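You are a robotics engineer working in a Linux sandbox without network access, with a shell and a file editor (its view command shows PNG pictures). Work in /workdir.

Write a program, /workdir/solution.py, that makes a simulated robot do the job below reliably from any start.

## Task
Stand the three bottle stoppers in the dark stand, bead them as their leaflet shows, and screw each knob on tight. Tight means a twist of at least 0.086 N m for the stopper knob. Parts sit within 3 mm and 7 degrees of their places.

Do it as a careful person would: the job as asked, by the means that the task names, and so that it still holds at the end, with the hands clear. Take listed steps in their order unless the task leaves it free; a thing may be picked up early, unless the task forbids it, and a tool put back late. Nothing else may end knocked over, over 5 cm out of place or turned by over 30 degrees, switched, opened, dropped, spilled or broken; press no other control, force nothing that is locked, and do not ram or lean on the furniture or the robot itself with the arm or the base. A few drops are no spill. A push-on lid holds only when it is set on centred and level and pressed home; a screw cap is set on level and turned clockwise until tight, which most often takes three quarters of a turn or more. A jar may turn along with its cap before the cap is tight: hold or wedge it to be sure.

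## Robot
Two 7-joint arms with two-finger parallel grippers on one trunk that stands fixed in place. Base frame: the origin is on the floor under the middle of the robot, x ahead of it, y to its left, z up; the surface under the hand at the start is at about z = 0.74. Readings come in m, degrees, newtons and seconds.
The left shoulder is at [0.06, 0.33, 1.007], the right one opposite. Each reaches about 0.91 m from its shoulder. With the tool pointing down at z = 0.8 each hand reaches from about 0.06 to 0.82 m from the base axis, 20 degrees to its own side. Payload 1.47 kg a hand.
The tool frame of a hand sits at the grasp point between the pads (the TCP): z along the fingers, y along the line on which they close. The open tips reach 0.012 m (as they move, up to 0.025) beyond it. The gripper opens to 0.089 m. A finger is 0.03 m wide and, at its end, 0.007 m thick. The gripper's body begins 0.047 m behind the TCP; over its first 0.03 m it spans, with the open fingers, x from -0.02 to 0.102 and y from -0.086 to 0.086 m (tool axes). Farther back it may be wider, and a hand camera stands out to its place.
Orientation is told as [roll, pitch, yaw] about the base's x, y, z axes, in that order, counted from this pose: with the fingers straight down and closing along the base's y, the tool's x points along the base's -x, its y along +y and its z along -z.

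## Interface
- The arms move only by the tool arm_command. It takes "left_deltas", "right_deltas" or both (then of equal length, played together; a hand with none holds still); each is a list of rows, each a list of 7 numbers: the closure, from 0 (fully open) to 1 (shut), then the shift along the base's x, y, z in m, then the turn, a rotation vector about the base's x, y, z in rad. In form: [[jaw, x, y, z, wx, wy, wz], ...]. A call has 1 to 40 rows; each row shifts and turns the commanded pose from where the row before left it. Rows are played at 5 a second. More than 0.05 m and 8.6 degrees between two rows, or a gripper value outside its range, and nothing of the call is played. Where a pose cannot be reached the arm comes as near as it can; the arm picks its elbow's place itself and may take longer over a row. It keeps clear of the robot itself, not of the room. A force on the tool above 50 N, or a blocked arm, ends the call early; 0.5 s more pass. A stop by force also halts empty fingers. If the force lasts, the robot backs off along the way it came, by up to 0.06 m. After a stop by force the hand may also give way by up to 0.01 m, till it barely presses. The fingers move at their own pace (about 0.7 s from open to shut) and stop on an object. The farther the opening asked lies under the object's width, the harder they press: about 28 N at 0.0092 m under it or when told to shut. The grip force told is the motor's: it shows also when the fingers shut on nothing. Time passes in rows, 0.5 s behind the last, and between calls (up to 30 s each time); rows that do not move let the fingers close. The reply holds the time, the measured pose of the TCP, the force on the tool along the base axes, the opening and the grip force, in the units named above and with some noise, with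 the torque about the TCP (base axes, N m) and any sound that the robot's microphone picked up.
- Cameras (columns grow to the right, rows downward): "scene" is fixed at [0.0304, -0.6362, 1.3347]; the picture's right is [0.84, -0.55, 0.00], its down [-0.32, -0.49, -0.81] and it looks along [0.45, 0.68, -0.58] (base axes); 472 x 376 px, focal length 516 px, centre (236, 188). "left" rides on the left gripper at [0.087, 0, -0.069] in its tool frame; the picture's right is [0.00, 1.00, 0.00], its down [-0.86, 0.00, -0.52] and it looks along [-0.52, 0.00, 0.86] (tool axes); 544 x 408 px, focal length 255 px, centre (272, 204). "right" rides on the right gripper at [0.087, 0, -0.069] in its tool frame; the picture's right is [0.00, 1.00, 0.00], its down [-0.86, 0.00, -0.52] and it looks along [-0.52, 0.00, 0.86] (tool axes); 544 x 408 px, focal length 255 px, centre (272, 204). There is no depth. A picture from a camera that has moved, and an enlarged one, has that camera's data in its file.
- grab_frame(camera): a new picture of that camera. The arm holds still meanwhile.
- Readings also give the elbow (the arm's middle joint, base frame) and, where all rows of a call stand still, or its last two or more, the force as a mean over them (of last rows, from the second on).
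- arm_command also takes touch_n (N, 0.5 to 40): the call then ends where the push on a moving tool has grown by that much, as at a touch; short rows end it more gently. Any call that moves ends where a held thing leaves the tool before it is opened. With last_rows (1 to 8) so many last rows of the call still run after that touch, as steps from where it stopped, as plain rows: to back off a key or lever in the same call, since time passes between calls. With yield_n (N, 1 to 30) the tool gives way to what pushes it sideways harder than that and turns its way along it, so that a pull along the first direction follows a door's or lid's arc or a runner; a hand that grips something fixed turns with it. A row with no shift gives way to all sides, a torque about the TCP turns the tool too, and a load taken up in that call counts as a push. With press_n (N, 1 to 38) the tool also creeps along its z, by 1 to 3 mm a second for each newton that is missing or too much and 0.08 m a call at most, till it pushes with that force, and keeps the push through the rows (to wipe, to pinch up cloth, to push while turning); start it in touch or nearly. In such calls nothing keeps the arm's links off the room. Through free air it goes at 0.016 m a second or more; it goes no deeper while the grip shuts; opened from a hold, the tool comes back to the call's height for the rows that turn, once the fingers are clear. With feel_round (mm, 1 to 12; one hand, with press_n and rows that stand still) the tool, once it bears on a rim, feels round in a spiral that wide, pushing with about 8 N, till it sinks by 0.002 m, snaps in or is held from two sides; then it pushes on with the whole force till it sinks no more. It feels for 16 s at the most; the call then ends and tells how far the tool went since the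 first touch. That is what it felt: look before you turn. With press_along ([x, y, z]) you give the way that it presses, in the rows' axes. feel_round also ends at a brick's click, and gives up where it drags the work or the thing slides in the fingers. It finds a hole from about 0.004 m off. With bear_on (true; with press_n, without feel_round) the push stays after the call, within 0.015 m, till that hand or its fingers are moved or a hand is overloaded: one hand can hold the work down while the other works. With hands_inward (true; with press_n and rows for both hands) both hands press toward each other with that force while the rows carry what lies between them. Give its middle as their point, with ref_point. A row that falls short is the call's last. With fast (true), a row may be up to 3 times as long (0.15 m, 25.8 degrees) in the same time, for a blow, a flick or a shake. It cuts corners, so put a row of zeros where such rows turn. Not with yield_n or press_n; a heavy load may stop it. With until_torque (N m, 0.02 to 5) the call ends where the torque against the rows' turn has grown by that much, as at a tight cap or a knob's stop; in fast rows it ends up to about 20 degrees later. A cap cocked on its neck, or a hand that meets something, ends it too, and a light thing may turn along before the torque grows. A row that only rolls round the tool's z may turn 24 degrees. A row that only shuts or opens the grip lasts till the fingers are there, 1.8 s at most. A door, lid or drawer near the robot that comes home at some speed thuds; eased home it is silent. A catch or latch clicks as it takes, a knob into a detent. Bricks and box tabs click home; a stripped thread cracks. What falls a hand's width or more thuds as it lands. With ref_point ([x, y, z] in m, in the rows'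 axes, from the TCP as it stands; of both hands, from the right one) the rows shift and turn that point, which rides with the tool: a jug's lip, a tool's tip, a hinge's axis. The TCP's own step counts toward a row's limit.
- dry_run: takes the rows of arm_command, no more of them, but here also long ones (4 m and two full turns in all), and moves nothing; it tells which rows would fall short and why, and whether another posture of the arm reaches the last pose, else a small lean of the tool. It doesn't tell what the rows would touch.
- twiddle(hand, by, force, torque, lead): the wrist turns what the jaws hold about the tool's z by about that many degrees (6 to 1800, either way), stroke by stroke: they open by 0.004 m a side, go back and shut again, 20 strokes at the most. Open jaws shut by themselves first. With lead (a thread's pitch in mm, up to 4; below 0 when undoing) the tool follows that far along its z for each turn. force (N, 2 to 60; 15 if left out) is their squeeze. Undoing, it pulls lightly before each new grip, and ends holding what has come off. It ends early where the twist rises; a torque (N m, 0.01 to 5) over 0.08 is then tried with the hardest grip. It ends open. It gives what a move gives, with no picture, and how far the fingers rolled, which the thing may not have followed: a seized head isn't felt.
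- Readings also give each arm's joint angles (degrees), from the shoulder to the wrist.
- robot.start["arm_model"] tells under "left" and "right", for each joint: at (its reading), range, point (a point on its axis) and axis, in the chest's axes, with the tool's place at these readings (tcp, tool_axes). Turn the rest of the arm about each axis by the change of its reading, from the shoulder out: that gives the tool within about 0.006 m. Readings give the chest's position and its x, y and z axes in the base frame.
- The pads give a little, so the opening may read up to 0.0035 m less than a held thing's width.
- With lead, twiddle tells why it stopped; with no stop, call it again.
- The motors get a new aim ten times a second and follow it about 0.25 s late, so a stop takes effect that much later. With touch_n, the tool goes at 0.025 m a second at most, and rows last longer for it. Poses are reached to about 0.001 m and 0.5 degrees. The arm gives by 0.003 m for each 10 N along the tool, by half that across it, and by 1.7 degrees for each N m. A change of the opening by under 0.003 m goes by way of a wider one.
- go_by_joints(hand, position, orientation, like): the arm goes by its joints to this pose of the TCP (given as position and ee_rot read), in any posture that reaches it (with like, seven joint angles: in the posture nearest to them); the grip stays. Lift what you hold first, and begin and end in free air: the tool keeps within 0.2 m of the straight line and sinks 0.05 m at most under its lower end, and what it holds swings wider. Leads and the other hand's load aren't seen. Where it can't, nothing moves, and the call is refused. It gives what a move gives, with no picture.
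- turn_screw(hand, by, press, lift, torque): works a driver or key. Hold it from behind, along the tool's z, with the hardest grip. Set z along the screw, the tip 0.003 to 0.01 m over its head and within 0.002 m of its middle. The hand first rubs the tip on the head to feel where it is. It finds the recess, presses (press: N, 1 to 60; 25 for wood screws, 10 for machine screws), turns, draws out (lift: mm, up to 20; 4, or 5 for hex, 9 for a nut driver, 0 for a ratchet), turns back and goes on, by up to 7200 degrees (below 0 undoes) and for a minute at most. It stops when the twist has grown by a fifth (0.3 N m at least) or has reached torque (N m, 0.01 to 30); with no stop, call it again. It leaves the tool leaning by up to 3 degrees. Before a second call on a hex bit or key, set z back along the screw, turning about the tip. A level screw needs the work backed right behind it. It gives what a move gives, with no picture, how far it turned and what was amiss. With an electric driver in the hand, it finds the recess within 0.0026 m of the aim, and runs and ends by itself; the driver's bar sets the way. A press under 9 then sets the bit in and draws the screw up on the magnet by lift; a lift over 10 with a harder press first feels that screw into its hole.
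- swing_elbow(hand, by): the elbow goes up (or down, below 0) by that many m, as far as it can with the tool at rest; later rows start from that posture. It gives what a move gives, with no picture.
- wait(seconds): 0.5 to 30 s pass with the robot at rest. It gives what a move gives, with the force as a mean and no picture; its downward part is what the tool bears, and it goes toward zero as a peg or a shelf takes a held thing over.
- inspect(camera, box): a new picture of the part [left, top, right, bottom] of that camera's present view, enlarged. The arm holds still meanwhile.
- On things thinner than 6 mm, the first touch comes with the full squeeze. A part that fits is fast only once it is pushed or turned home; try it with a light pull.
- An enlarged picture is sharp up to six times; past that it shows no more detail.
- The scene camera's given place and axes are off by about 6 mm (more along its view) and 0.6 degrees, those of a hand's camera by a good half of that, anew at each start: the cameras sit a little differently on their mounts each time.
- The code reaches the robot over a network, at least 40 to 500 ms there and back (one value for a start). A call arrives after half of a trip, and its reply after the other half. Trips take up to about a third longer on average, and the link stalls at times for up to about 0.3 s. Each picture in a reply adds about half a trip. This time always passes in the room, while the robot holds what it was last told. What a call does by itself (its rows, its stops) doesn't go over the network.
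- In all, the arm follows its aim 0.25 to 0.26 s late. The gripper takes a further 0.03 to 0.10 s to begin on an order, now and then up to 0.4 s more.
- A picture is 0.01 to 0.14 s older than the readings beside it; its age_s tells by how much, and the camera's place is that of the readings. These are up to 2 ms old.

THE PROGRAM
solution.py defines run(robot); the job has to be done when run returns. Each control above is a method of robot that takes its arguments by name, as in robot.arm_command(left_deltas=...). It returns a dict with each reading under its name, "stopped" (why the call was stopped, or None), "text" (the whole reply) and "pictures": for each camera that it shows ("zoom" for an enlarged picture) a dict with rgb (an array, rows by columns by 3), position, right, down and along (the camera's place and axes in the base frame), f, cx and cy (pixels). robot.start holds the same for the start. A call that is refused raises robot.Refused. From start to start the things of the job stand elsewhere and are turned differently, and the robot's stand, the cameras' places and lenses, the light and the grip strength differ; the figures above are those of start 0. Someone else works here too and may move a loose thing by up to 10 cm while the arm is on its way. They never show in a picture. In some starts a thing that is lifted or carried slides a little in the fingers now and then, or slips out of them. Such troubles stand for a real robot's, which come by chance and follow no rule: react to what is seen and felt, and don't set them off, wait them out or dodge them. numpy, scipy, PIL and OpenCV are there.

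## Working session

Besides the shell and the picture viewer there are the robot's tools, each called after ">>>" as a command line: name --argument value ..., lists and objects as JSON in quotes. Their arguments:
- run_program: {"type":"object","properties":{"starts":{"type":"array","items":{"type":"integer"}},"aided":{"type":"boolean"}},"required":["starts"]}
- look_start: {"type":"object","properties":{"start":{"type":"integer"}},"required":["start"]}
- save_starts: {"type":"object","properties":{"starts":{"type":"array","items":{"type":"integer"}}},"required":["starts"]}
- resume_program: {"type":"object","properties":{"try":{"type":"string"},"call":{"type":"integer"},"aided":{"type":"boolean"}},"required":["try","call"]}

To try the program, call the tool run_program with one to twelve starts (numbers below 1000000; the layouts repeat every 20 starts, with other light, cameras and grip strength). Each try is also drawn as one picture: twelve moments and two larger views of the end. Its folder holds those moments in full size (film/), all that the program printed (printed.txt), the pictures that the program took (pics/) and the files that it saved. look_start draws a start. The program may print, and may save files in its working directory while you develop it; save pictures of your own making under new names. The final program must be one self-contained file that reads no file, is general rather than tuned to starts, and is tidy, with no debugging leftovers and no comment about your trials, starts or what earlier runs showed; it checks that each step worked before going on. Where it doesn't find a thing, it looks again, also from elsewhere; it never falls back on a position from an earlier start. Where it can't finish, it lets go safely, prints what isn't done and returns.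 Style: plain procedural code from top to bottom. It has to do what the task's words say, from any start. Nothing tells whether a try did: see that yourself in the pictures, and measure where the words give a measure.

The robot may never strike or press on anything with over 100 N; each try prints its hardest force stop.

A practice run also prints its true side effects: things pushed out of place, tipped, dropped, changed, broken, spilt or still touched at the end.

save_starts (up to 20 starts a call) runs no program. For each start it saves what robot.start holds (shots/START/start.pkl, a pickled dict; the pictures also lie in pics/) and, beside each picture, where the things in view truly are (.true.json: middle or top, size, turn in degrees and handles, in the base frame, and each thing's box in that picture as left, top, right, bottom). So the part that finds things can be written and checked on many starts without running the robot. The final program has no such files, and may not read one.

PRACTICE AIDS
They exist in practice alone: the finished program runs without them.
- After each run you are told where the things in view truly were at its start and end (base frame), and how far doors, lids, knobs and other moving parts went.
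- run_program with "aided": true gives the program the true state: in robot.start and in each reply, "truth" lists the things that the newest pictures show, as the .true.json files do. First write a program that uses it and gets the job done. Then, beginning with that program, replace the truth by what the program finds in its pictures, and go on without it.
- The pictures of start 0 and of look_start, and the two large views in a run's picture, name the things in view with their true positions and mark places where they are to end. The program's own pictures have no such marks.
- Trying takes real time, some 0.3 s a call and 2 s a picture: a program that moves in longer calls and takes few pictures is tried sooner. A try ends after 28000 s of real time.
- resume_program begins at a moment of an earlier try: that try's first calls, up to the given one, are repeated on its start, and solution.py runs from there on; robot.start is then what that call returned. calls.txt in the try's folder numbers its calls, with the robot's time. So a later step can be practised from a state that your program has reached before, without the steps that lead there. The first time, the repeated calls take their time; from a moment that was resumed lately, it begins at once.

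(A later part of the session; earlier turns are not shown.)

```bash
cd /workdir && cat src/20_pictures.py src/30_survey.py src/40_room.py
```

```text
# ---------------------------------------------------------------- pictures

def snap(hand, box):
    """An enlarged picture of a box of the hand camera's view."""
    shot = W.robot.inspect(camera=hand, box=[int(round(edge)) for edge in box])["pictures"]["zoom"]
    return Record(hand=hand, rgb=np.asarray(shot["rgb"], np.float32), at=np.array(shot["position"]),
                  axes=np.array([shot["right"], shot["down"], shot["along"]]).T, f=shot["f"],
                  middle=np.array([shot["cx"], shot["cy"]]) - 0.5, edges=None, hidden=[])


def snap_at(hand, place, radius):
    """A picture that takes in everything within this radius of a place."""
    tcp, frame = tool(hand)
    local = (place - tcp - frame @ CAMERA_AT) @ frame @ CAMERA_AXES
    view = W.view[hand]
    half = view.size / 2 * np.clip(2 * view.f * radius * np.linalg.norm(local) / local[2] ** 2 / view.size[1], 1 / 6, 1)
    middle = np.clip(view.size / 2 + view.f * local[:2] / local[2], half, view.size - half)
    return snap(hand, [*(middle - half), *(middle + half)])


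def eye(picture):
    """The camera's place and axes, with the measured error of its mount taken out."""
    mount = W.mount[picture.hand]
    return picture.at + picture.axes @ mount[:3], picture.axes @ Rotation.from_rotvec(mount[3:]).as_matrix()


def project(picture, points):
    at, frame = eye(picture)
    local = (points - at) @ frame
    return picture.middle + picture.f * local[..., :2] / local[..., 2:]


def sample(image, pixels):
    """Image values at a rows x columns x 2 array of pixels."""
    return cv2.remap(image, np.asarray(pixels, np.float32), None, cv2.INTER_LINEAR)


def tones(picture):
    """For each pixel: red over green, blue over green and brightness, as logarithms, without colour cast."""
    red, green, blue = np.log(picture.rgb + 4).transpose(2, 0, 1)
    cast = W.cast[picture.hand]
    return np.dstack([red - green - cast[0], blue - green - cast[1], np.log(picture.rgb.mean(2) + 4)]).astype(np.float32)


def measure_cast(hand, pictures):
    """Find a camera's colour cast as the shift that best explains both the wood and the mat."""
    W.cast[hand] = np.zeros(2)
    colours = np.concatenate([tones(picture)[::3, ::3, :2].reshape(-1, 2) for picture in pictures])
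    bins = np.arange(-1, 1, 0.005)
    counts = ndimage.gaussian_filter(np.histogram2d(*colours.T, bins=[bins, bins])[0], 3)
    wood, mat = (ndimage.shift(counts, -np.array(COLOUR[name]) / 0.005, order=1) for name in ("wood", "mat"))
    W.cast[hand] = bins[list(np.unravel_index(np.argmax(wood * mat), counts.shape))]


def likeness(tone, name):
    """How well each pixel has the named colour, from 0 to 1. Its hue counts more than its strength."""
    strength = float(np.hypot(*COLOUR[name]))
    red, blue = (value / strength for value in COLOUR[name])
    along = tone[..., 0] * red + tone[..., 1] * blue - strength
    across = tone[..., 0] * blue - tone[..., 1] * red
    return np.exp(-0.5 * ((along / (0.04 + 0.22 * strength)) ** 2 + (across / (0.04 + 0.1 * strength)) ** 2))


def edges(picture):
    """A coarse and a fine field of the picture's sharp edges: the direction of each, doubled, as a vector."""
    if picture.edges is None:
        image = cv2.GaussianBlur(np.log(picture.rgb + 40), (0, 0), 1.2)
        down, right = np.gradient(image, axis=(0, 1))
        power = (right ** 2 + down ** 2).sum(2)
        sharp = np.clip((np.sqrt(power) / (cv2.GaussianBlur(np.sqrt(power), (0, 0), 2.5) + 1e-6) - 0.9) / 0.3, 0, 1)
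        field = np.dstack([(right ** 2 - down ** 2).sum(2), 2 * (right * down).sum(2)])
        field *= (sharp / (ndimage.maximum_filter(power, 5) + 3 * np.median(power) + 2e-5))[..., None]
        picture.edges = [cv2.GaussianBlur(field, (0, 0), blur) for blur in (4.0, 1.4)]
        picture.light = cv2.GaussianBlur(np.log(picture.rgb.mean(2) + 10), (0, 0), 3)
    return picture.edges


def outline(shape, centre, axis, at):
    """Points on the visible edges of a turned shape, and a near point on the same edge for each."""
    radius, height = shape.profile.T
    above = (at - centre) @ axis
    front = at - centre - above * axis + 1e-7
    away, front = np.linalg.norm(front), unit(front)
    widens, rises = np.diff(radius), np.diff(height) + 1e-9
    reach = np.arccos(np.clip((radius[:-1] + widens / rises * (above - height[:-1])) / away, -1, 1))

    # Edges are straight pieces in (radius, height, angle from the front).
    chain = np.c_[np.repeat(shape.profile, 2, axis=0)[1:-1], np.repeat(reach, 2)]
    pieces = list(zip(chain, chain[1:]))
    pieces += [([*shape.profile[k], 0], [*shape.profile[k], min(reach[k - 1:k + 1])]) for k in shape.creases]
    pieces += [([r, z, 0], [r, z, np.pi]) for r, z in shape.mouths if (above - z) * np.sign(z) > 0]
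    first, last = np.array(pieces).transpose(1, 0, 2)
    length = np.linalg.norm((last - first) * np.c_[np.ones((len(first), 2)), first[:, 0]], axis=1)
    length[(first[:, 2] == last[:, 2]) & (np.sin(first[:, 2]) < 1e-6)] = 0
    spacing = length.sum() / 56
    marks = (np.arange(56) + 0.5) * spacing
    index = np.searchsorted(np.cumsum(length), marks)
    way = (last - first)[index] / length[index, None]
    spots = last[index] - way * (np.cumsum(length)[index] - marks)[:, None]
    pairs = np.array([spots, spots + way * spacing / 10])

    r, z, angle = np.concatenate([pairs, pairs * [1, 1, -1]], axis=1).T
    local = np.stack([r * np.cos(angle), r * np.sin(angle), z], -1)
    ray = local[:, :1] + unit([away, 0, above]) * np.arange(0.001, 0.03, 0.001)[:, None]
    hidden = np.hypot(ray[..., 0], ray[..., 1]) < np.interp(ray[..., 2], height, radius, 0, 0) - 0.0005
    hidden &= np.abs(ray[..., 2] - height[[0, -1]].mean()) < np.ptp(height) / 2 - 0.0003
    points = centre + local[~hidden.any(1)] @ np.array([front, np.cross(axis, front), axis])
    return points[:, 0], points[:, 1]


def moved(points, centre, shifts, turns):
    return points + shifts[:, None] + np.cross(turns[:, None], points - centre)


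def scores(shape, pictures, centre, axis, shifts, turns, fine):
    """How much of the shape's edges the pictures show after each of these small shifts and turns."""
    total = 0
    for picture in pictures:
        at, frame = eye(picture)
        points, near = outline(shape, centre, axis, at)
        pixels = project(picture, points)
        along = 10 * (project(picture, near) - pixels)
        angle, length = 2 * np.arctan2(along[:, 1], along[:, 0]), np.linalg.norm(along, axis=1)
        scale = picture.f / ((centre - at) @ frame[:, 2])

        # Edges that fall on the same line in the picture count only once.
        reach = max(0.0005 * scale, 0.6 * length.max())
        crowd = np.exp(-0.5 * (cdist(pixels, pixels) / reach) ** 2) @ length / (2.5 * reach)
        weight = length / np.maximum(crowd, 1) / (scale * (2 * shape.radius + shape.height) * np.pi / 2)

        field = sample(edges(picture)[fine], project(picture, moved(points, centre, shifts, turns)))
        total = total + (-field[..., 0] * np.cos(angle) - field[..., 1] * np.sin(angle) - 0.04 * (1 + fine)) @ weight

        # A mouth that faces the camera is darker than the face to either side of it.
        facing = unit(at - centre) @ axis
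        if abs(facing) > 0.3 and np.any(shape.mouths[:, 1] * facing > 0):
            spots = centre + np.sign(facing) * shape.height / 2 * axis + np.outer([0, -0.0045, 0.0045], unit(np.cross(axis, at - centre)))
            light = sample(picture.light, project(picture, moved(spots, centre, shifts, turns)))
            total = total + np.clip(0.2 * (light[:, 1:].min(1) - light[:, 0]), -0.1, 0.1)
    return total / len(pictures)


def fit(shape, pictures, centre, ways, slack, tilt=0.0, frame=np.eye(3)):
    """Where a shape is in the pictures, with a score from 0 to 1.

    It is sought within slack of the centre along the frame's axes, with its own axis along one of
    the ways; tilt tells how far it may turn from that about the frame's axes.
    """
    slack, tilt = np.ones(3) * slack, np.radians(np.ones(3) * tilt)
    counts = np.ceil(slack / 0.001).astype(int)
    grid = np.array(list(itertools.product(*[np.arange(-n, n + 1) / max(n, 1) for n in counts]))) * slack @ frame.T
    found = []
    for way in ways:
        score = scores(shape, pictures, centre, way, grid, np.zeros((1, 3)), 0)
        found.append(Record(centre=centre + grid[score.argmax()], axis=np.array(way), score=score.max()))
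    found = sorted(found, key=lambda pose: -pose.score)[:5]
    random = np.random.default_rng(0)
    for pose in found:
        for count, scale in enumerate(0.78 ** np.arange(14)):
            steps = scale * random.standard_normal((150, 6)) * np.r_[np.minimum(slack, 0.001), tilt]
            shifts, turns = steps[:, :3] @ frame.T, steps[:, 3:] @ frame.T
            score = scores(shape, pictures, pose.centre, pose.axis, shifts, turns, int(count > 2))
            best = np.argsort(score)[-6:]
            pose.centre = pose.centre + shifts[best].mean(0)
            pose.axis = Rotation.from_rotvec(turns[best].mean(0)).apply(pose.axis)
            pose.score = score[best].mean()
    return max(found, key=lambda pose: pose.score)


# ---------------------------------------------------------------- finding things from above

def cell(place):
    """The row and column of a place on the map, which has a cell for each square millimetre."""
    index = np.round((np.asarray(place)[..., :2] - MAP_CORNER) * 1000).astype(int)
    return tuple(np.moveaxis(np.clip(index, 0, np.array(MAP_SIZE) - 1), -1, 0))


def map_places(height):
    rows, columns = np.indices(MAP_SIZE) / 1000
    return np.dstack([rows + MAP_CORNER[0], columns + MAP_CORNER[1], np.full(MAP_SIZE, height)])


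def corners(block, margin=0.0):
    along, across = heading(block.yaw) * (block.length / 2 + margin), heading(block.yaw + 90) * (block.width / 2 + margin)
    return np.array([[*(block.centre + a * along + b * across)[:2], z]
                     for z in (TABLE, block.top) for a, b in ((1, 1), (1, -1), (-1, -1), (-1, 1))])


def from_above(pictures, height, names, blocks=()):
    """Maps at this height of the brightness and the named colours, each a mean over the pictures that show it."""
    total, count = np.zeros((1 + len(names), *MAP_SIZE), np.float32), np.zeros(MAP_SIZE, np.float32)
    places = map_places(height)
    for picture in pictures:
        tone = tones(picture)
        seen = np.ones(tone.shape[:2], np.float32)
        for points in picture.hidden + [corners(block, 0.002) for block in blocks]:
            cv2.fillConvexPoly(seen, cv2.convexHull(project(picture, points).astype(np.int32)), 0)
        pixels = project(picture, places).astype(np.float32)
        count += sample(seen, pixels)
        total += [sample(seen * layer, pixels) for layer in [tone[..., 2], *(likeness(tone, name) for name in names)]]
    return dict(zip(["light", *names], total / np.where(count > 0.5, count, np.nan)))


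def around(image, inner, outer):
    """The mean of a map over a ring about each cell, its radii in mm, leaving out unseen cells."""
    distance = np.hypot(*(np.indices([2 * int(outer) + 1] * 2) - int(outer)))
    ring = ((distance >= inner) & (distance <= outer)).astype(np.float32)
    seen = np.isfinite(image)
    total, count = (cv2.filter2D(np.float32(layer), -1, ring / ring.sum()) for layer in (np.where(seen, image, 0), seen))
    return total / np.maximum(count, 0.6)


def moved_map(image, by):
    return cv2.warpAffine(image, np.c_[np.eye(2), by[1::-1]], image.shape[::-1])


def circle_of(image, radius):
    """A map's values at twelve places on a circle about each cell, the lowest first."""
    smooth = around(image, 0, 3)
    return np.sort([moved_map(smooth, radius * heading(angle)) for angle in range(0, 360, 30)], axis=0)


def peaks(response, least, height):
    """The places where a map is highest, as (value, place)."""
    found = np.argwhere((response == ndimage.maximum_filter(response, 15)) & (response > least))
    return [(response[i, j], np.array([*(MAP_CORNER + [i / 1000, j / 1000]), height])) for i, j in found]


def find_block(pictures, block):
    """Place the stand or the holder where its colour is broken by three holes in a row, empty or not."""
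    colour = from_above(pictures, block.top, [block.colour])[block.colour]
    hole = circle_of(colour, 17)[:6].mean(0) - around(colour, 0, 9)
    likely = np.float32(np.exp(-(W.off_mat / 0.025) ** 2))
    found = []
    for yaw in block.yaw + np.arange(-90, 90):
        row = [moved_map(hole, side * block.spacing * 1000 * heading(yaw)) for side in (-1, 0, 1)]
        response = likely * (np.minimum.reduce(row) + sum(row) / 3) / 2
        found.append((response.max(), yaw, *np.unravel_index(response.argmax(), MAP_SIZE)))
    score, yaw, *index = max(found)
    if score < 0.15:
        raise Trouble(f"the {block.name} is not to be seen")
    block.centre, block.yaw = np.array([*(MAP_CORNER + np.array(index) / 1000), block.top]), yaw


def seat(block, number):
    """The top of the head of a stopper that stands in a hole of the stand or the holder."""
    return block.centre + (1 - number) * block.spacing * heading(block.yaw) + (HEAD_TOP - block.top) * UP


def patches(mask, width, least):
    """The connected parts of a mask that are this wide and have this many cells, each as a mask."""
    disc = cv2.getStructuringElement(cv2.MORPH_ELLIPSE, (width, width))
    labels, _ = ndimage.label(cv2.morphologyEx(np.uint8(mask), cv2.MORPH_OPEN, disc))
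    return [labels == label for label, size in enumerate(np.bincount(labels.ravel())) if label and size >= least]


def rectangle(mask, top):
    """The smallest block that stands on a mask."""
    middle, sides, yaw = cv2.minAreaRect(np.argwhere(mask).astype(np.float32))
    return Record(centre=np.array([*(MAP_CORNER + np.array(middle) / 1000), top]), top=top,
                  yaw=yaw + 90 * np.argmax(sides), length=max(sides) / 1000, width=min(sides) / 1000)


def post(centre, radius, top):
    return Record(centre=np.array(centre), yaw=0, length=2 * radius, width=2 * radius, top=top, round=True)


def put_on(heights, *blocks):
    """Raise a map of heights to the tops of these blocks."""
    for block in blocks:
        layer = np.zeros(MAP_SIZE, np.float32)
        if hasattr(block, "round"):
            cv2.circle(layer, cell(block.centre)[::-1], round(block.width * 500), float(block.top), -1)
        else:
            cv2.fillConvexPoly(layer, np.int32(cell(corners(block)[:4])[::-1]).T, float(block.top))
        np.maximum(heights, layer, out=heights)
    return heights


def map_mat(pictures):
    green = patches(from_above(pictures, TABLE, ["mat"])["mat"] > 0.55, 9, 3000)
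    if not green:
        raise Trouble("the mat is not to be seen")
    W.mat = rectangle(np.any(green, axis=0), TABLE)
    W.off_mat = ndimage.distance_transform_edt(put_on(np.zeros(MAP_SIZE, np.float32), W.mat) == 0) / 1000


def map_ground(view):
    """Map the heights of the pin boards, the leaflet and whatever else stands beside the mat."""
    W.ground = np.full(MAP_SIZE, TABLE, np.float32)

    wood = ndimage.binary_fill_holes((view["wood"] > np.maximum(view["mat"], 0.05)) & (W.off_mat == 0))
    for patch in patches(wood, 31, 8000):
        board = rectangle(patch, BOARD_TOP)
        pins = [post(board.centre + a * heading(board.yaw) + b * heading(board.yaw + 90), 0.002, PIN_TOP) for a, b in PINS]
        put_on(W.ground, board, *pins)

    bare = ndimage.binary_opening(view["bare"] > 0.6, iterations=2)
    for patch in patches(ndimage.binary_fill_holes(bare) & ~bare & (W.off_mat > 0.02), 9, 0):
        W.ground[patch] = CLUTTER_TOP

    x = map_places(TABLE)[..., 0]
    paper = ndimage.binary_closing(view["white"] > 0.45, iterations=3) & (x > corners(W.mat)[:, 0].max())
    last_seen = np.where(np.isfinite(view["white"]), x, corners(W.mat)[:, 0].max()).max(0)
    front = np.min([np.where(patch, x, 1).min(0) for patch in patches(paper, 3, 600)] + [last_seen], axis=0)
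    behind = x - ndimage.minimum_filter1d(front, 41)
    slope = np.minimum(TABLE + 0.02 + behind / np.tan(np.radians(LEAFLET_LEAN)), LEAFLET_TOP)
    W.leaflet = behind > 0
    W.ground = np.float32(np.where(W.leaflet, np.maximum(W.ground, slope), W.ground))


def find_parts(view):
    """All that looks like a loose bead or knob, the likeliest first."""
    likely = np.exp(-(W.off_mat / 0.12) ** 2) * ~ndimage.binary_dilation(W.leaflet, iterations=4)
    found = []
    for kind in PARTS:
        radius = SHAPE[kind].radius * 1000
        response = around(view[kind], 0, 0.85 * radius) - circle_of(view[kind], radius + 6)[-4:].mean(0)
        response *= np.clip(1.6 * around(view["bare"], radius + 3, radius + 7), 0, 1)
        if kind in ("white", "knob"):
            brighter = around(view["light"], 0.4 * radius, 0.85 * radius) - around(view["light"], radius + 3, radius + 9)
            response *= 0.75 + 0.25 * np.tanh((brighter - 0.15) / 0.1) * (1 if kind == "white" else -1)
        found += [Record(kind=kind, centre=place, axis=UP, score=value)
                  for value, place in peaks(response * likely, 0.12, TABLE + 0.012)]
    parts = []
    for part in sorted(found, key=lambda part: -part.score):
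        if all(np.linalg.norm(part.centre - other.centre) > 0.014 for other in parts):
            parts.append(part)
    return parts


# ---------------------------------------------------------------- keeping clear of things

LEVELS = TABLE + np.array([0, 1, 5, 10, 13, 17, 21, 25, 30, 36, 44, 52.3, 58, 67, 80, 100, 128, 140, 170, 210, 260, 321]) / 1000


def posts(thing):
    """Upright cylinders that enclose a loose part, or a stopper with all that is on it."""
    if thing.kind == "stopper":
        return [post(thing.centre, 0.014, stack_top(thing)), post(thing.centre, 0.009, ROD_TIP + 0.01 * thing.capped)]
    shape = SHAPE[thing.kind]
    radius = shape.radius if lean(thing.kind, thing.axis) < 7 else np.hypot(*shape.profile.T).max()
    return [post(thing.centre, radius, thing.centre[2] + extent(shape, thing.axis[2]))]


def map_room(without=None):
    """For each level, map how far every cell is from the nearest thing that rises to that level."""
    blocks = [block for thing in W.things if thing is not without for block in posts(thing)]
    heights = put_on(W.ground.copy(), W.stand, W.holder, *blocks)
    W.room = np.array([np.float16(cv2.distanceTransform(np.uint8(heights < level), cv2.DIST_L2, 5).clip(0, 200)) for level in LEVELS])


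def room_at(points, radius=0.0):
    """How far balls of this radius about the points could move sideways before they meet something."""
    level = np.maximum(np.searchsorted(LEVELS, points[..., 2] - radius, "right") - 1, 0)
    return np.float32(W.room[(level, *cell(points))]) / 1000 - radius


def hand_balls(narrow, wide):
    """Balls (x, y, z, radius) in the tool frame that stand for a hand whose fingers move between two openings."""
    inner, outer = narrow / 2, wide / 2
    groups = [(np.linspace(-PAD, PAD, 7), np.linspace(inner, outer + 0.007, 4), [TIP_REACH], [0]),
              ([-PAD, PAD], [inner, outer + 0.007], [0.017, 0.009, 0, -0.008, -0.015], [0]),
              ([-0.009, 0, 0.009], [outer + 0.013], [0.017, 0.005, -0.01], [0]),
              *(([-0.012, 0, 0.012], [outer + y], [z], [0.006]) for y, z in ((0.011, -0.025), (0.03, -0.037), (0.048, -0.049))),
              ([-0.008, 0.008], [0.008, 0.026, 0.045], [-0.06, -0.08], [0.014]),
              ([-0.012, 0.012], [0.012, 0.035], [-0.105, -0.13], [0.027]),
              ([-0.043], [0.009], [-0.09, -0.112], [0.014]),
              ([0.045, 0.067, 0.09], [0.008], [-0.088], [0.023]),
              ([0.055], [0], [-0.115], [0.014]),
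              ([0], [0], [-0.17, -0.21, -0.25, -0.29], [0.056])]
    half = np.concatenate([combinations(*group).T for group in groups])
    return np.concatenate([half, half * [1, -1, 1, 1]])


def present_balls(hand):
    """The balls of a hand as it is now, with what it holds."""
    held = W.arm[hand].held
    balls = hand_balls(opening(hand), opening(hand))
    if held is None:
        return balls
    profile = (CONE_AND_HEAD if held.thing.kind == "stopper" else SHAPE[held.thing.kind]).profile
    return np.r_[balls, np.c_[held.centre + np.outer(profile[:, 1], held.axis), 0.6 * profile[:, 0]]]


def clearance(balls, places, frames):
    """For each pose of a hand, the least room that any of its balls has."""
    batches = [slice(first, first + 500) for first in range(0, len(places), 500)]
    return np.concatenate([room_at(places[batch, None] + balls[:, :3] @ frames[batch].transpose(0, 2, 1), balls[:, 3]).min(1)
                           for batch in batches])


def crowding(clear, enough):
    """A cost for clearances: one for each millimetre that is missing, and infinite where there is none."""
    return np.where(clear > 0.0005, 1000 * np.maximum(enough - clear, 0), np.inf)


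def route(hand, place, yaw, pitch, approach=np.zeros(3)):
    """A clear way up, across and down to where a last straight approach to a pose begins; None if there is none."""
    arm = W.arm[hand]
    yaw = wrist_yaw(hand, place, yaw)
    ends = [(arm.place, arm.yaw, arm.pitch), (place - approach, yaw, pitch)]
    balls, ways = present_balls(hand), []
    for rise, *backs in itertools.product((0, 0.04, 0.08), (0, 0.04, 0.12), (0, 0.04, 0.12)):
        tops = [(np.r_[at[:2] - back * unit((at - W.shoulder[hand])[:2]), max(at[2], CRUISE + rise)], *angles)
                for (at, *angles), back in zip(ends, backs)]
        poses = [top for top, end in zip(tops, ends) if np.linalg.norm(top[0] - end[0]) > 0.005] + ends[1:]
        places, yaws, pitches = path(hand, poses, 0.008, 4)
        frames = axes(yaws, pitches)
        clear = clearance(balls, places, frames)
        rising = np.linalg.norm((places - arm.place)[:, :2], axis=1) < 0.003
        if (rising | ((clear > 0) & (stretch(hand, places, frames) < 0.637))).all():
            ways.append(((np.maximum(0.015 - clear, 0) ** 2).sum() + 0.001 * (rise + sum(backs)), poses))
    for _, poses in sorted(ways, key=lambda way: way[0])[:2]:
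        rows = rows_to(hand, [*poses, (place, yaw, pitch)], 0.15, 25)
        if "fall short" not in W.robot.dry_run(**{hand + "_deltas": rows})["text"]:
            return poses
    return None


def go_to_best(hand, cost, places, yaws, pitches, approach=np.zeros(3)):
    """Go to where the approach to the cheapest reachable one of these poses begins, and return its number.

    Each failed try of the present step adds more chance to the choice, so that the next one differs.
    """
    yaws, pitches = np.broadcast_arrays(yaws, pitches)
    approach = np.broadcast_to(approach, places.shape)
    cost = cost + strain(hand, places, yaws, pitches) + 0.006 * np.abs(wrist_yaw(hand, places, yaws) - W.arm[hand].yaw)
    cost = cost + 1.5 * W.failures * sum(np.cos(np.radians(angle + W.random.uniform(0, 360))) for angle in (2 * yaws, 9 * pitches))
    for _ in range(12):
        best = np.argmin(cost)
        if not np.isfinite(cost[best]):
            break
        poses = route(hand, places[best], yaws[best], pitches[best], approach[best])
        if poses:
            W.arm[hand].parked = False
            go(hand, *poses)
            if np.linalg.norm(tool(hand)[0] - W.arm[hand].place) > 0.012:
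                command(hand, *tool(hand))
                raise Trouble("the arm fell short")
            return best
        cost[(np.abs(wrap(yaws - yaws[best])) < 12) & (pitches == pitches[best])] = np.inf
    raise Trouble("no clear pose is in reach")


def rest_place(hand):
    return np.array([0.33, SIDE[hand] * 0.42, 1.1])


def take_rest_posture(hand):
    """Put an arm that is high in free air into its rest posture, with the elbow up."""
    place = rest_place(hand)
    note(W.robot.go_by_joints(hand=hand, position=place.tolist(), orientation=[0, 0, 180],
                              like=[SIDE[hand] * 20, -35, 0, 125, 0, 90, 0]))
    W.arm[hand].yaw, W.arm[hand].parked = wrist_yaw(hand, place, 180), True
    command(hand, *tool(hand))


def park(hand):
    """Take a hand out of the way."""
    arm, place = W.arm[hand], rest_place(hand)
    if not arm.parked:
        straight_up = [(np.r_[arm.place[:2], 1.0], arm.yaw, arm.pitch), (place, wrist_yaw(hand, place, 180), 0)]
        go(hand, *(route(hand, place, 180, 0) or straight_up))
        take_rest_posture(hand)


def make_way(hand):
    """Park the other hand, and this one too if its arm has wound itself far from the rest posture."""
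    park(OTHER[hand])
    if np.abs(W.now[hand + "_joint angles"])[[0, 2]].max() > 60:
        park(hand)


def look(hand, place, radius, slant, yaw=None):
    """Take a picture of a place with the camera slanting by this angle, from near the given or the present yaw."""
    wish = W.arm[hand].yaw if yaw is None else wrist_yaw(hand, place, yaw)
    yaws, off_fingers, heights = combinations(wish + np.arange(0, 360, 15), (0, 15, 30), (CRUISE, CRUISE + 0.05))
    pitches = off_fingers - slant
    frames = axes(yaws, pitches)
    above = heights + (frames @ CAMERA_AT)[:, 2] - place[2]
    lenses = place + above[:, None] * (UP - heading(yaws) * np.tan(np.radians(slant)))
    places = lenses - frames @ CAMERA_AT
    sight = room_at(place + (lenses - place)[:, None] * np.linspace(0.1, 0.8, 30)[:, None]).min(1)
    cost = crowding(clearance(present_balls(hand), places, frames), 0.02) + 1000 * np.maximum(0.016 - sight, 0)
    cost += 0.05 * np.abs(wrist_yaw(hand, places, yaws) - wish) + 0.2 * np.abs(pitches) + 60 * (heights - CRUISE)
    go_to_best(hand, cost, places, yaws, pitches)
    return snap_at(hand, place, radius)
```

```bash
cd /workdir && cat src/50_locate.py src/60_pick.py my/dev.py my/ed.py my/f.py my/g.py my/t1.py my/t2.py
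```

```text
# ---------------------------------------------------------------- knowing where things are

def overviews():
    """Pictures from high above that cover the work place. Both hands begin and end parked."""
    pictures = []
    for hand, rows in (("right", (-0.24, -0.07)), ("left", (0.28, 0.1))):
        arm = W.arm[hand]
        arm.jaw = arm.jaw if arm.held else 0
        for x, y in ((0.31, rows[0]), (0.58, rows[0]), (0.58, rows[1]), (0.31, rows[1])):
            place = np.array([x, y, 1.14]) - axes(180, 17) @ CAMERA_AT + W.failures * W.random.uniform(-0.005, 0.005, 3)
            go(hand, (place, wrist_yaw(hand, place, 180), 17))
            pictures.append(snap(hand, np.tile(W.view[hand].size, 2) * [0.193, 0, 0.807, 0.613]))
            if arm.held:
                load = combinations((-0.017, 0.017), (-0.024, 0.024), (0, present_balls(hand)[:, 2].max() + 0.005)).T
                pictures[-1].hidden = [place + load @ arm.axes.T]
        go(hand, (rest_place(hand), wrist_yaw(hand, rest_place(hand), 180), 0))
        take_rest_posture(hand)
    return pictures


def survey(pictures):
    """Find the stand, the stoppers, the loose parts and what stands about them."""
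    map_mat(pictures)
    find_block(pictures, W.stand)
    find_block(pictures, W.holder)
    stoppers = [stopper for stopper in W.stoppers if carrier(stopper) is None]
    for stopper in stoppers:
        stopper.centre = seat(W.stand if stopper.placed else W.holder, stopper.number)

    blocks = [W.stand, W.holder, *(block for stopper in stoppers for block in posts(stopper))]
    view = from_above(pictures, TABLE + 0.011, ["mat", "wood", "cloth", *PARTS], blocks)
    view["bare"] = np.maximum.reduce([view[name] for name in ("mat", "wood", "cloth")])
    map_ground(view)
    W.things = stoppers + find_parts(view)
    map_room()


def calibrate(hand, pictures):
    """Measure how a hand's camera sits on its mount, and where the stand is, from the stand's three holes."""
    middle = wrist_middle(hand, W.stand.centre)
    pictures = [picture for picture in pictures if picture.hand == hand]
    pictures += [look(hand, W.stand.centre, 0.07, slant, middle + turn) for turn, slant in ((-130, 30), (-45, 20), (45, 30), (130, 20))]
    park(hand)

    def holes(x, y, yaw):
        return np.array([x, y, STAND.top - 0.0008]) + np.outer([-1, 0, 1], STAND.spacing * heading(yaw))

    guess = np.r_[np.zeros(6), W.stand.centre[:2], W.stand.yaw]
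    sightings = []
    for picture, (number, hole) in itertools.product(pictures, enumerate(holes(*guess[6:]))):
        pixel = project(picture, hole)
        if (pixel > 30).all() and (pixel < np.array(picture.rgb.shape[1::-1]) - 30).all():
            seen = fit(HOLE, [picture], hole, [UP], [0.012, 0.012, 0])
            sightings += [(picture, number, project(picture, seen.centre))] * int(seen.score > 0.1)

    def misses(values):
        W.mount[hand] = values[:6]
        pixels = [(project(picture, holes(*values[6:])[number]) - pixel) / picture.f for picture, number, pixel in sightings]
        return np.r_[200 * np.ravel(pixels), 0.15 * values[:6] / np.repeat([0.003, 0.006], 3)]

    best = least_squares(misses, guess, x_scale=[0.001] * 8 + [1], loss="soft_l1", f_scale=0.2).x
    if len(sightings) < 8 or np.median(np.abs(misses(best))) > 0.5:
        W.mount[hand] = np.zeros(6)
        raise Trouble("the holes of the stand are not where they seemed to be")
    W.stand.centre[:2], W.stand.yaw = best[6:8], best[8]


def directions(count, kind):
    """Evenly spread directions for the axis of a part; a bead needs only the upper half."""
    rise = 1 - 2 * (np.arange(count if kind == "knob" else count // 2) + 0.5) / count
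    return [UP, *(np.sqrt(1 - rise ** 2)[:, None] * heading(137.508 * np.arange(len(rise))) + np.outer(rise, UP))]


def rest_pose(kind, pictures, near):
    """How a part of this kind lies near a place."""
    shape = SHAPE[kind]
    rough = fit(shape, pictures, near, directions(24, kind), 0.007, 8)
    pose = fit(shape, pictures, rough.centre, directions(160, kind), 0.002, 6)
    pose.kind = kind
    return pose


def examine(hand, part):
    """Look closely at a loose part and settle its kind and pose. Returns whether it is there."""
    map_room(part)
    near = np.array([*part.centre[:2], TABLE + SHAPE[part.kind].height / 2 + 0.005])
    kinds = ("white", "knob") if part.kind in ("white", "knob") else (part.kind,)
    pictures = [look(hand, near, 0.03, slant) for slant in (0, 30)]
    poses = [rest_pose(kind, pictures, near) for kind in kinds]
    pose = max(poses, key=lambda pose: pose.score + 0.05 * (pose.kind == "knob"))
    if lean(pose.kind, pose.axis) >= 7 or pose.score < SURE[pose.kind]:
        yaw = W.arm[hand].yaw
        pictures += [look(hand, near, 0.03, 45, yaw + turn) for turn in (100, -100)]
        poses = [rest_pose(kind, pictures, near) for kind in kinds]
        pose = max(poses, key=lambda pose: pose.score + 0.05 * (pose.kind == "knob"))
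    if pose.score < SURE[pose.kind] / 2:
        return False

    part.kind, part.centre, part.axis = pose.kind, pose.centre, UP if lean(pose.kind, pose.axis) < 7 else pose.axis
    resting = np.array([TABLE, BOARD_TOP]) + extent(SHAPE[part.kind], -part.axis[2])
    if np.abs(resting - part.centre[2]).min() < 0.003:
        part.centre[2] = resting[np.abs(resting - part.centre[2]).argmin()]
    own_patch = (np.linalg.norm(map_places(part.centre[2]) - part.centre, axis=2) < 0.024) & (W.ground == np.float32(CLUTTER_TOP))
    W.ground[own_patch] = TABLE
    map_room(part)
    return True


def locate(kind, shape, picture, centre, axis, slack):
    """Where a thing is in one picture, near where it should be."""
    seen = fit(shape, [picture], centre, [axis], slack)
    if seen.score < SURE[kind] / 2:
        raise Trouble(f"the {kind} is not where it should be")
    return seen.centre


def find_stopper(hand, stopper):
    """Look at a standing stopper and settle its place."""
    map_room(stopper)
    picture = look(hand, stopper.centre + 0.025 * UP, 0.045, 30)
    stopper.centre = locate("stopper", upper_end(stopper), picture, stopper.centre, UP, [0.009, 0.009, 0])


# ---------------------------------------------------------------- picking up and setting down

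PITCHES = np.arange(-30, 61, 10)


def pad_below(frames, points):
    """How far the lowest corner of the fingers is below these points of the tool."""
    return np.abs(frames[..., 2, 0]) * PAD + frames[..., 2, 0] * points[..., 0] - frames[..., 2, 2] * (TIP_REACH - points[..., 2])


def righting(part, pitches, points, in_hand):
    """For grips on a part: the pitch at which to set it down again, as upright as can be, and a cost for that."""
    later = np.arange(-35, 66, 5)
    frames = axes(0, later)
    then = apply(frames, in_hand[:, None])
    left = lean(part.kind, then)
    drop = np.maximum(pad_below(frames, points[:, None]) + 0.001 - extent(SHAPE[part.kind], -then[..., 2]), 0)
    halfway = (lean(part.kind, part.axis) > 120) & (left < 115)
    cost = np.select([left < 12, halfway], [10 + 0.3 * left, 22], 35 + 0.1 * np.abs(later - pitches[:, None]))
    cost += np.where(drop < 0.007, 1000 * drop, np.inf)
    return later[cost.argmin(1)], cost.min(1)


def grips(hand, part, stopper):
    """The ways in which a hand might grip a part that is meant for this stopper, as arrays, with their costs."""
    shape, upright = SHAPE[part.kind], lean(part.kind, part.axis) < 7
    pitch, aside, deep = combinations(PITCHES[:7] if upright else PITCHES, np.array([0, 4, -4, 8, -8, 11, -11]) / 1000,
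                                      (0.0015, 0.003, 0.005, 0.007))
    point = np.c_[aside, 0 * aside, TIP_REACH - deep]
    serving = {either: serving_cost(either, part.kind, stopper) for either in HANDS}
    direct = upright & ((part.kind != "knob") | ((pitch == 0) & (aside == 0))) & (serving[hand] < serving[OTHER[hand]] + 6)
    map_room(part)
    found = []
    for yaw, gap in itertools.product(bearing(part.axis) + np.arange(0, 360, 10 if upright else 30), (0.005, 0.0025)):
        frames = axes(yaw, pitch)
        across = heading(yaw + 90) @ part.axis
        width = extent(shape, across) + extent(shape, -across)
        place = part.centre - apply(frames, point)
        later, after = righting(part, pitch, point, part.axis @ frames)
        cost = crowding(clearance(hand_balls(width, width + 2 * gap), place, frames), 0.007) + np.where(direct, serving[hand], after + min(serving.values()))
        cost += 0.012 / deep + 250 * np.abs(aside) + 0.15 * np.abs(pitch) * upright + 0.02 / gap + 12 * abs(across) * (1 - abs(across))
        found.append(np.broadcast_arrays(cost, yaw, pitch, later, width, gap, direct) + (place, point))
    names = ("cost", "yaw", "pitch", "later", "width", "gap", "direct", "place", "point")
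    return Record(**dict(zip(names, map(np.concatenate, zip(*found)))))


def best_hand(part, stopper):
    costs = {}
    for hand in HANDS:
        ways = grips(hand, part, stopper)
        costs[hand] = min((ways.cost + strain(hand, ways.place, ways.yaw, ways.pitch)).min(), 100) + 2 * W.arm[hand].parked
        costs[hand] += 10 * np.linalg.norm(part.centre - W.shoulder[hand]) + W.failures * W.random.uniform()
    return min(HANDS, key=costs.get)


def grip(hand, thing, width, point, spot, lift):
    """From this far above: check the thing's place, grip it with a point of the tool at this spot of it, and lift it."""
    arm = W.arm[hand]
    picture = snap_at(hand, thing.centre, 0.025)
    thing.centre = locate(thing.kind, SHAPE[thing.kind], picture, thing.centre, thing.axis, [0.004, 0.004, 0])
    target = thing.centre + spot
    settle(hand, target + lift * UP, point)
    shift(hand, -(lift - 0.003) * UP, 0.005, touch_n=4) or settle(hand, target, point, touch_n=4)
    place, frame = tool(hand)
    wide = opening(hand)
    if np.linalg.norm(place + frame @ point - target) < 0.0025:
        set_fingers(hand, 0)
        if abs(opening(hand) - width) < 0.0022:
            place, frame = tool(hand)
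            arm.held = Record(thing=thing, width=width, centre=(thing.centre - place) @ frame * [1, 0, 1], axis=thing.axis @ frame, pitch=arm.pitch)
            W.things.remove(thing)
        else:
            set_fingers(hand, wide)
    shift(hand, lift * UP, 0.01)
    if arm.held is None:
        raise Trouble("the fingers did not get hold of it")


def let_go(hand, lift):
    """Open the fingers a little and draw them up."""
    set_fingers(hand, W.arm[hand].held.width + 0.01)
    shift(hand, lift * UP, 0.01)


def set_down(hand, pitch):
    """Set the held part on a free spot of the mat, with the hand at this pitch, so that it is easy to grip next."""
    held = W.arm[hand].held
    part, shape, then = held.thing, SHAPE[held.thing.kind], axes(0, pitch) @ held.axis
    map_room()
    spots = map_places(TABLE + max(extent(shape, -then[2]), pad_below(axes(0, pitch), held.centre) + 0.0012))[::15, ::15].reshape(-1, 3)
    inside = np.abs((spots - W.mat.centre) @ heading(W.mat.yaw + np.array([0, 90])).T) < np.array([W.mat.length, W.mat.width]) / 2 - 0.03
    spots = spots[inside.all(1) & (room_at(spots * [1, 1, 0] + (TABLE + 0.002) * UP) > 0.024)]
    index, yaws = combinations(range(len(spots)), range(0, 360, 15))
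    spots, frames = spots[index.astype(int)], axes(yaws, pitch)
    places = spots - frames @ held.centre
    balls = hand_balls(held.width, held.width + 0.01)
    cost = crowding(clearance(balls, places, frames), 0.02) + 20 * np.linalg.norm(spots - W.stand.centre, axis=1)
    lying = lean(part.kind, then) > 20
    next_yaws, next_pitch = (bearing(frames @ held.axis), 60) if lying else (yaws, 0)
    next_frames = axes(next_yaws, next_pitch)
    next_places = spots * [1, 1, 0] + (TABLE + 0.01) * UP - next_frames @ [-0.008 * lying, 0, TIP_REACH - 0.003]
    cost += np.minimum(crowding(clearance(balls, next_places, next_frames), 0.015) + strain(hand, next_places, next_yaws, next_pitch), 30)

    best = go_to_best(hand, cost, places, yaws, pitch, -0.03 * UP)
    settle(hand, spots[best] + 0.03 * UP, held.centre)
    shift(hand, -0.022 * UP, 0.005, touch_n=3) or shift(hand, -0.009 * UP, 0.001, touch_n=2)
    part.centre, part.axis = spots[best], UP
    W.things.append(part)
    let_go(hand, 0.035)


def fetch(kind, stopper):
    """Get an upright part of this kind into a hand that can put it on the stopper, and return that hand."""
    alike = ("white", "knob") if kind in ("white", "knob") else (kind,)
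    parts = sorted((part for part in W.things if part.kind in alike), key=lambda part: -part.score - 0.15 * (part.kind == kind))
    for part in parts:
        for _ in range(5):
            hand = best_hand(part, stopper)
            make_way(hand)
            there = examine(hand, part)
            if not there and not W.failures:
                raise Trouble("it is not where it was seen")
            if not there or part.kind != kind:
                break
            if best_hand(part, stopper) != hand:
                hand = OTHER[hand]
                make_way(hand)
                examine(hand, part)
            ways = grips(hand, part, stopper)
            set_fingers(hand, (ways.width + 2 * ways.gap)[ways.cost.argmin()])
            best = go_to_best(hand, ways.cost, ways.place, ways.yaw, ways.pitch, -0.032 * UP)
            set_fingers(hand, (ways.width + 2 * ways.gap)[best])
            grip(hand, part, ways.width[best], ways.point[best], 0, 0.032)
            if ways.direct[best]:
                return hand
            set_down(hand, ways.later[best])
    raise Trouble("none was found")


# ---- development wrapper (never part of the final program)
import resource, pickle, time as _time, traceback as _tb
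np.set_printoptions(precision=1, suppress=True, linewidth=200)
_T0 = _time.time(); _LOG = open('log.txt', 'w'); _FITS = []; _PICS = []; _TRUTH = {}
def L(*a):
    print('%6.1f' % W.now.get('time', 0), *a, *(['real %d' % (_time.time() - _T0)] if a[0] == '==' else []), file=_LOG, flush=True)
_snap, _fit, _run, _attempt, _play, _best, _survey, _calibrate = snap, fit, run, attempt, play, go_to_best, survey, calibrate
def snap(hand, box):
    p = _snap(hand, box); p.n = len(_PICS)
    _PICS.append(dict(hand=hand, jpg=cv2.imencode('.png', p.rgb.astype(np.uint8))[1], at=p.at, axes=p.axes, f=p.f, middle=p.middle, tool=tool(hand), who=sys._getframe(2).f_code.co_name + '/' + sys._getframe(3).f_code.co_name, truth=W.robot.last.get('truth'), time=W.now['time']))
    return p
import sys
def _name(shape):
    return next((k for k, v in {**SHAPE, 'hole': HOLE, 'whole': CONE_AND_HEAD}.items() if v is shape), 'rod')
def fit(shape, pictures, centre, ways, slack, tilt=0.0, frame=np.eye(3)):
    r = _fit(shape, pictures, centre, ways, slack, tilt, frame)
    who = sys._getframe(1).f_code.co_name
    if who == 'locate': who = sys._getframe(2).f_code.co_name
    _FITS.append(dict(who=who, name=_name(shape), shape=dict(vars(shape)), pics=[p.n for p in pictures], centre0=np.array(centre), axis0=np.array(ways[0]), slack=slack, tilt=tilt, frame=frame, centre=r.centre.copy(), axis=r.axis.copy(), score=r.score, mount=dict(W.mount)))
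    if who != 'calibrate' and len(ways) not in (13, 25):
        tr = [np.array(t['centre']) + (_name(shape) in ('stopper', 'rod', 'whole')) * -0.001 * UP for t in _PICS[pictures[-1].n]['truth'] or [] if 'dark' not in t['name']]
        e = min((r.centre - t for t in tr), key=np.linalg.norm, default=None)
        L('  fit#%d' % (len(_FITS) - 1), who, _name(shape), 'p%d' % pictures[-1].n, '%.2f' % r.score, 'moved', (r.centre - centre) * 1000, 'lean %d' % lean('knob', r.axis), *(['err', e * 1000] if e is not None and np.linalg.norm(e) < 0.015 else []))
    return r
def play(hand, rows, **options):
    r = _play(hand, rows, **options)
    if r: L('  stop', sys._getframe(2).f_code.co_name, options, r[11:30], 'z %.4f' % tool(hand)[0][2], 'F', W.now[hand + '_force'], *(['T', W.now[hand + '_wrist_torque'][2], W.now[OTHER[hand] + '_wrist_torque'][2], 'open', opening(hand), opening(OTHER[hand])] if 'until_torque' in options else []))
    return r
def go_to_best(hand, cost, places, yaws, pitches, approach=np.zeros(3)):
    b = _best(hand, cost, places, yaws, pitches, approach); a = W.arm[hand]; who = sys._getframe(1).f_code.co_name
    if who != 'look' or cost[b] > 8: L('  at', who, hand, np.round(a.place * 1000), 'yaw %d pitch %d cost %.1f' % (a.yaw, round(a.pitch), cost[b]), 'off', (tool(hand)[0] - a.place) * 1000, 'J', np.round(W.now[hand + '_joint angles']).astype(int))
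    return b
def survey(pictures):
    _survey(pictures); L('survey stand', W.stand.centre[:2] * 1000, round(W.stand.yaw), 'holder', W.holder.centre[:2] * 1000, ' '.join('%s%.2f(%d,%d)' % (p.kind[:2], p.score, *(p.centre[:2] * 1000)) for p in W.things if p.kind != 'stopper'))
def calibrate(hand, pictures):
    _calibrate(hand, pictures); L('calib', hand, W.mount[hand] * 1000, W.stand.centre * 1000, round(W.stand.yaw, 1))
def attempt(name, step, *a):
    if STOP_AT and name.startswith(STOP_AT): raise KeyboardInterrupt
    L('==', name, 'MB', resource.getrusage(0).ru_maxrss // 1024)
    def logged(*a):
        try: return step(*a)
        except Trouble as t:
            L('!! ', name, t, [f.name for f in _tb.extract_tb(t.__traceback__)][2:]); raise
    return _attempt(name, logged, *a)
class _Robot:
    def __init__(s, r): s.r = r; s.start = r.start; s.Refused = r.Refused; s.last = {}; s.n = 0
    def __getattr__(s, k):
        def call(**kw):
            s.last = r = getattr(s.r, k)(**kw); s.n += 1
            for line in r['text'].split('\n'):
                if any(w in line for w in ('thud', 'crack', 'click', 'heard', 'sound')): L('  SOUND', line[:100])
            return r
        return call
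STOP_AT = None
def run(robot):
    t0 = _time.time()
    try: _run(_Robot(robot))
    except KeyboardInterrupt: pass
    except Exception:
        print(_tb.format_exc()[-900:])
    print('time', W.now['time'], 'calls', W.robot.n, 'real %d' % (_time.time() - t0), 'MB', resource.getrusage(0).ru_maxrss // 1024)
    pickle.dump(dict(pics=_PICS, fits=_FITS, cast=W.cast, mount=W.mount), open('dev.pkl', 'wb'))
def sub(p,old,new):
    p='/workdir/'+p; s=open(p).read(); assert s.count(old)==1,(p,old,s.count(old)); open(p,'w').write(s.replace(old,new))
def cut(p,a,b,new):
    p='/workdir/'+p; s=open(p).read(); i=s.index(a); j=s.index(b,i) if b else len(s); open(p,'w').write(s[:i]+new+s[j:])
# f.py run out-size fit numbers or who-names : draw fits
from w import *
import pickle
def loadrun(run):
    R=pickle.load(open(glob.glob(f'/workdir/runs/{run}*/dev.pkl')[0],'rb')); W.cast=R['cast']; W.mount=R['mount']; return R
def pic(R,n):
    p=R['pics'][n]
    if 'rec' not in p: p['rec']=Record(hand=p['hand'],rgb=cv2.imdecode(p['jpg'],1).astype(np.float32),at=p['at'],axes=p['axes'],f=p['f'],middle=p['middle'],edges=None,hidden=[],n=n,tool=p['tool'],truth=p['truth'])
    return p['rec']
if __name__=='__main__':
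    R=loadrun(sys.argv[1]); size=int(sys.argv[2]); ims={}
    for i,f in enumerate(R['fits']):
        if str(i) in sys.argv[3:] or f['who'] in sys.argv[3:]:
            W.mount=f['mount']
            for n in f['pics']:
                p=pic(R,n); im=ims.setdefault(n,[p.rgb.copy(),project(p,f['centre'])])[0]
                draw(p,Record(**f['shape']),Record(centre=f['centre'],axis=f['axis']),im=im)
    out=[]
    for n,(im,uv) in ims.items():
        im=cv2.resize(im,(size*4//3,size),interpolation=cv2.INTER_AREA); cv2.putText(im,'p%d'%n,(3,14),0,0.5,(255,255,0),1); out.append(im)
    sheet(out,max(1,1650//(size*4//3)))
from w import *
import json
from PIL import Image
def rawpics(run):
    out=[]
    for f in sorted(glob.glob(f'/workdir/runs/{run}/pics/*_zoom.json'),key=lambda f:int(f.split('/')[-1].split('_')[0])):
        p=json.load(open(f)); out.append(Record(hand='right',file=f,rgb=np.asarray(Image.open(f[:-4]+'png').convert('RGB'),np.float32),at=np.array(p['position']),axes=np.array([p['right'],p['down'],p['along']]).T,f=p['f'],middle=np.array([p['cx'],p['cy']])-0.5,edges=None,hidden=[]))
    return out
from f import *
def stack(kinds,start,lift=0):
    pairs, creases, top = [], [], 0
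    for n,kind in enumerate(kinds):
        shape = SHAPE[kind]
        if n>=start:
            if not pairs: pairs=[(0,top*1000)]
            creases += [len(pairs)-1+c for c in shape.creases]
            pairs += list(1000 * (shape.profile[1:-1] + [0, top + shape.height / 2+lift*(kind=='knob')]))
        top += shape.height
    return turned([*pairs,(0,pairs[-1][1])],creases)
ims=[]
for run,k in (('022_start120',1),('022_start137',0),('022_start128',0),('022_start123',0)):
    R=loadrun(run); fs=[f for f in R['fits'] if f['name']=='rod' and f['who']=='find_stopper'][-4:]
    for f in fs:
        W.mount=f['mount']; p=pic(R,f['pics'][0])
        st=min((np.array(t['centre']) for t in p.truth if 'bottle' in t['name'] or 'bead' in t['name']),key=lambda c:np.linalg.norm((c-f['centre0'])[:2]))
        o=['old %.2f e%.1f'%(f['score'],1000*np.linalg.norm((f['centre']-st)[:2]))]
        P=list(PATTERNS[k])
        for sh in (stack(P+['knob'],len(P)),stack(P+['knob'],len(P)-1),stack(P+['knob'],1),stack(P,0)):
            r=fit(sh,[p],f['centre0'],[UP],[0.009,0.009,0]); o.append('%.2f e%.1f'%(r.score,1000*np.linalg.norm((r.centre-st)[:2])))
        print(run,' | '.join(o))
    ims.append(draw(p,stack(P+['knob'],1),r))
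sheet(ims,4,sc=0.7)
from f import *
ims=[]
for run in ('022_start120','022_start128','022_start137','022_start123'):
    R=loadrun(run); prev=-9
    for i,f in enumerate(R['fits']):
        if f['who']=='refit_held' and f['name']=='knob':
            W.mount=f['mount']; p=pic(R,f['pics'][0]); fr=f['frame']
            if i!=prev+2: c0=(f['centre0']-p.tool[0])@p.tool[1]; a0=f['axis0']@p.tool[1]
            prev=i; c=p.tool[0]+p.tool[1]@c0; a=p.tool[1]@a0
            A=fit(SHAPE['knob'],[p],c,[a],[0.0005,0.001,0.005],[0,2,0],fr); B=fit(SHAPE['knob'],[p],c,[a],[0.002,0.002,0],0,fr)
            print(run,i,'slide %.2f'%A.score,(A.centre-c)@fr*1000,'fixed %.2f'%B.score,(B.centre-c)@fr*1000,'c0',c0*1000)
            ims.append(draw(p,SHAPE['knob'],B,crop=200,im=draw(p,SHAPE['knob'],A,col=(0,255,0))))
sheet(ims,5,sc=1.5)
```

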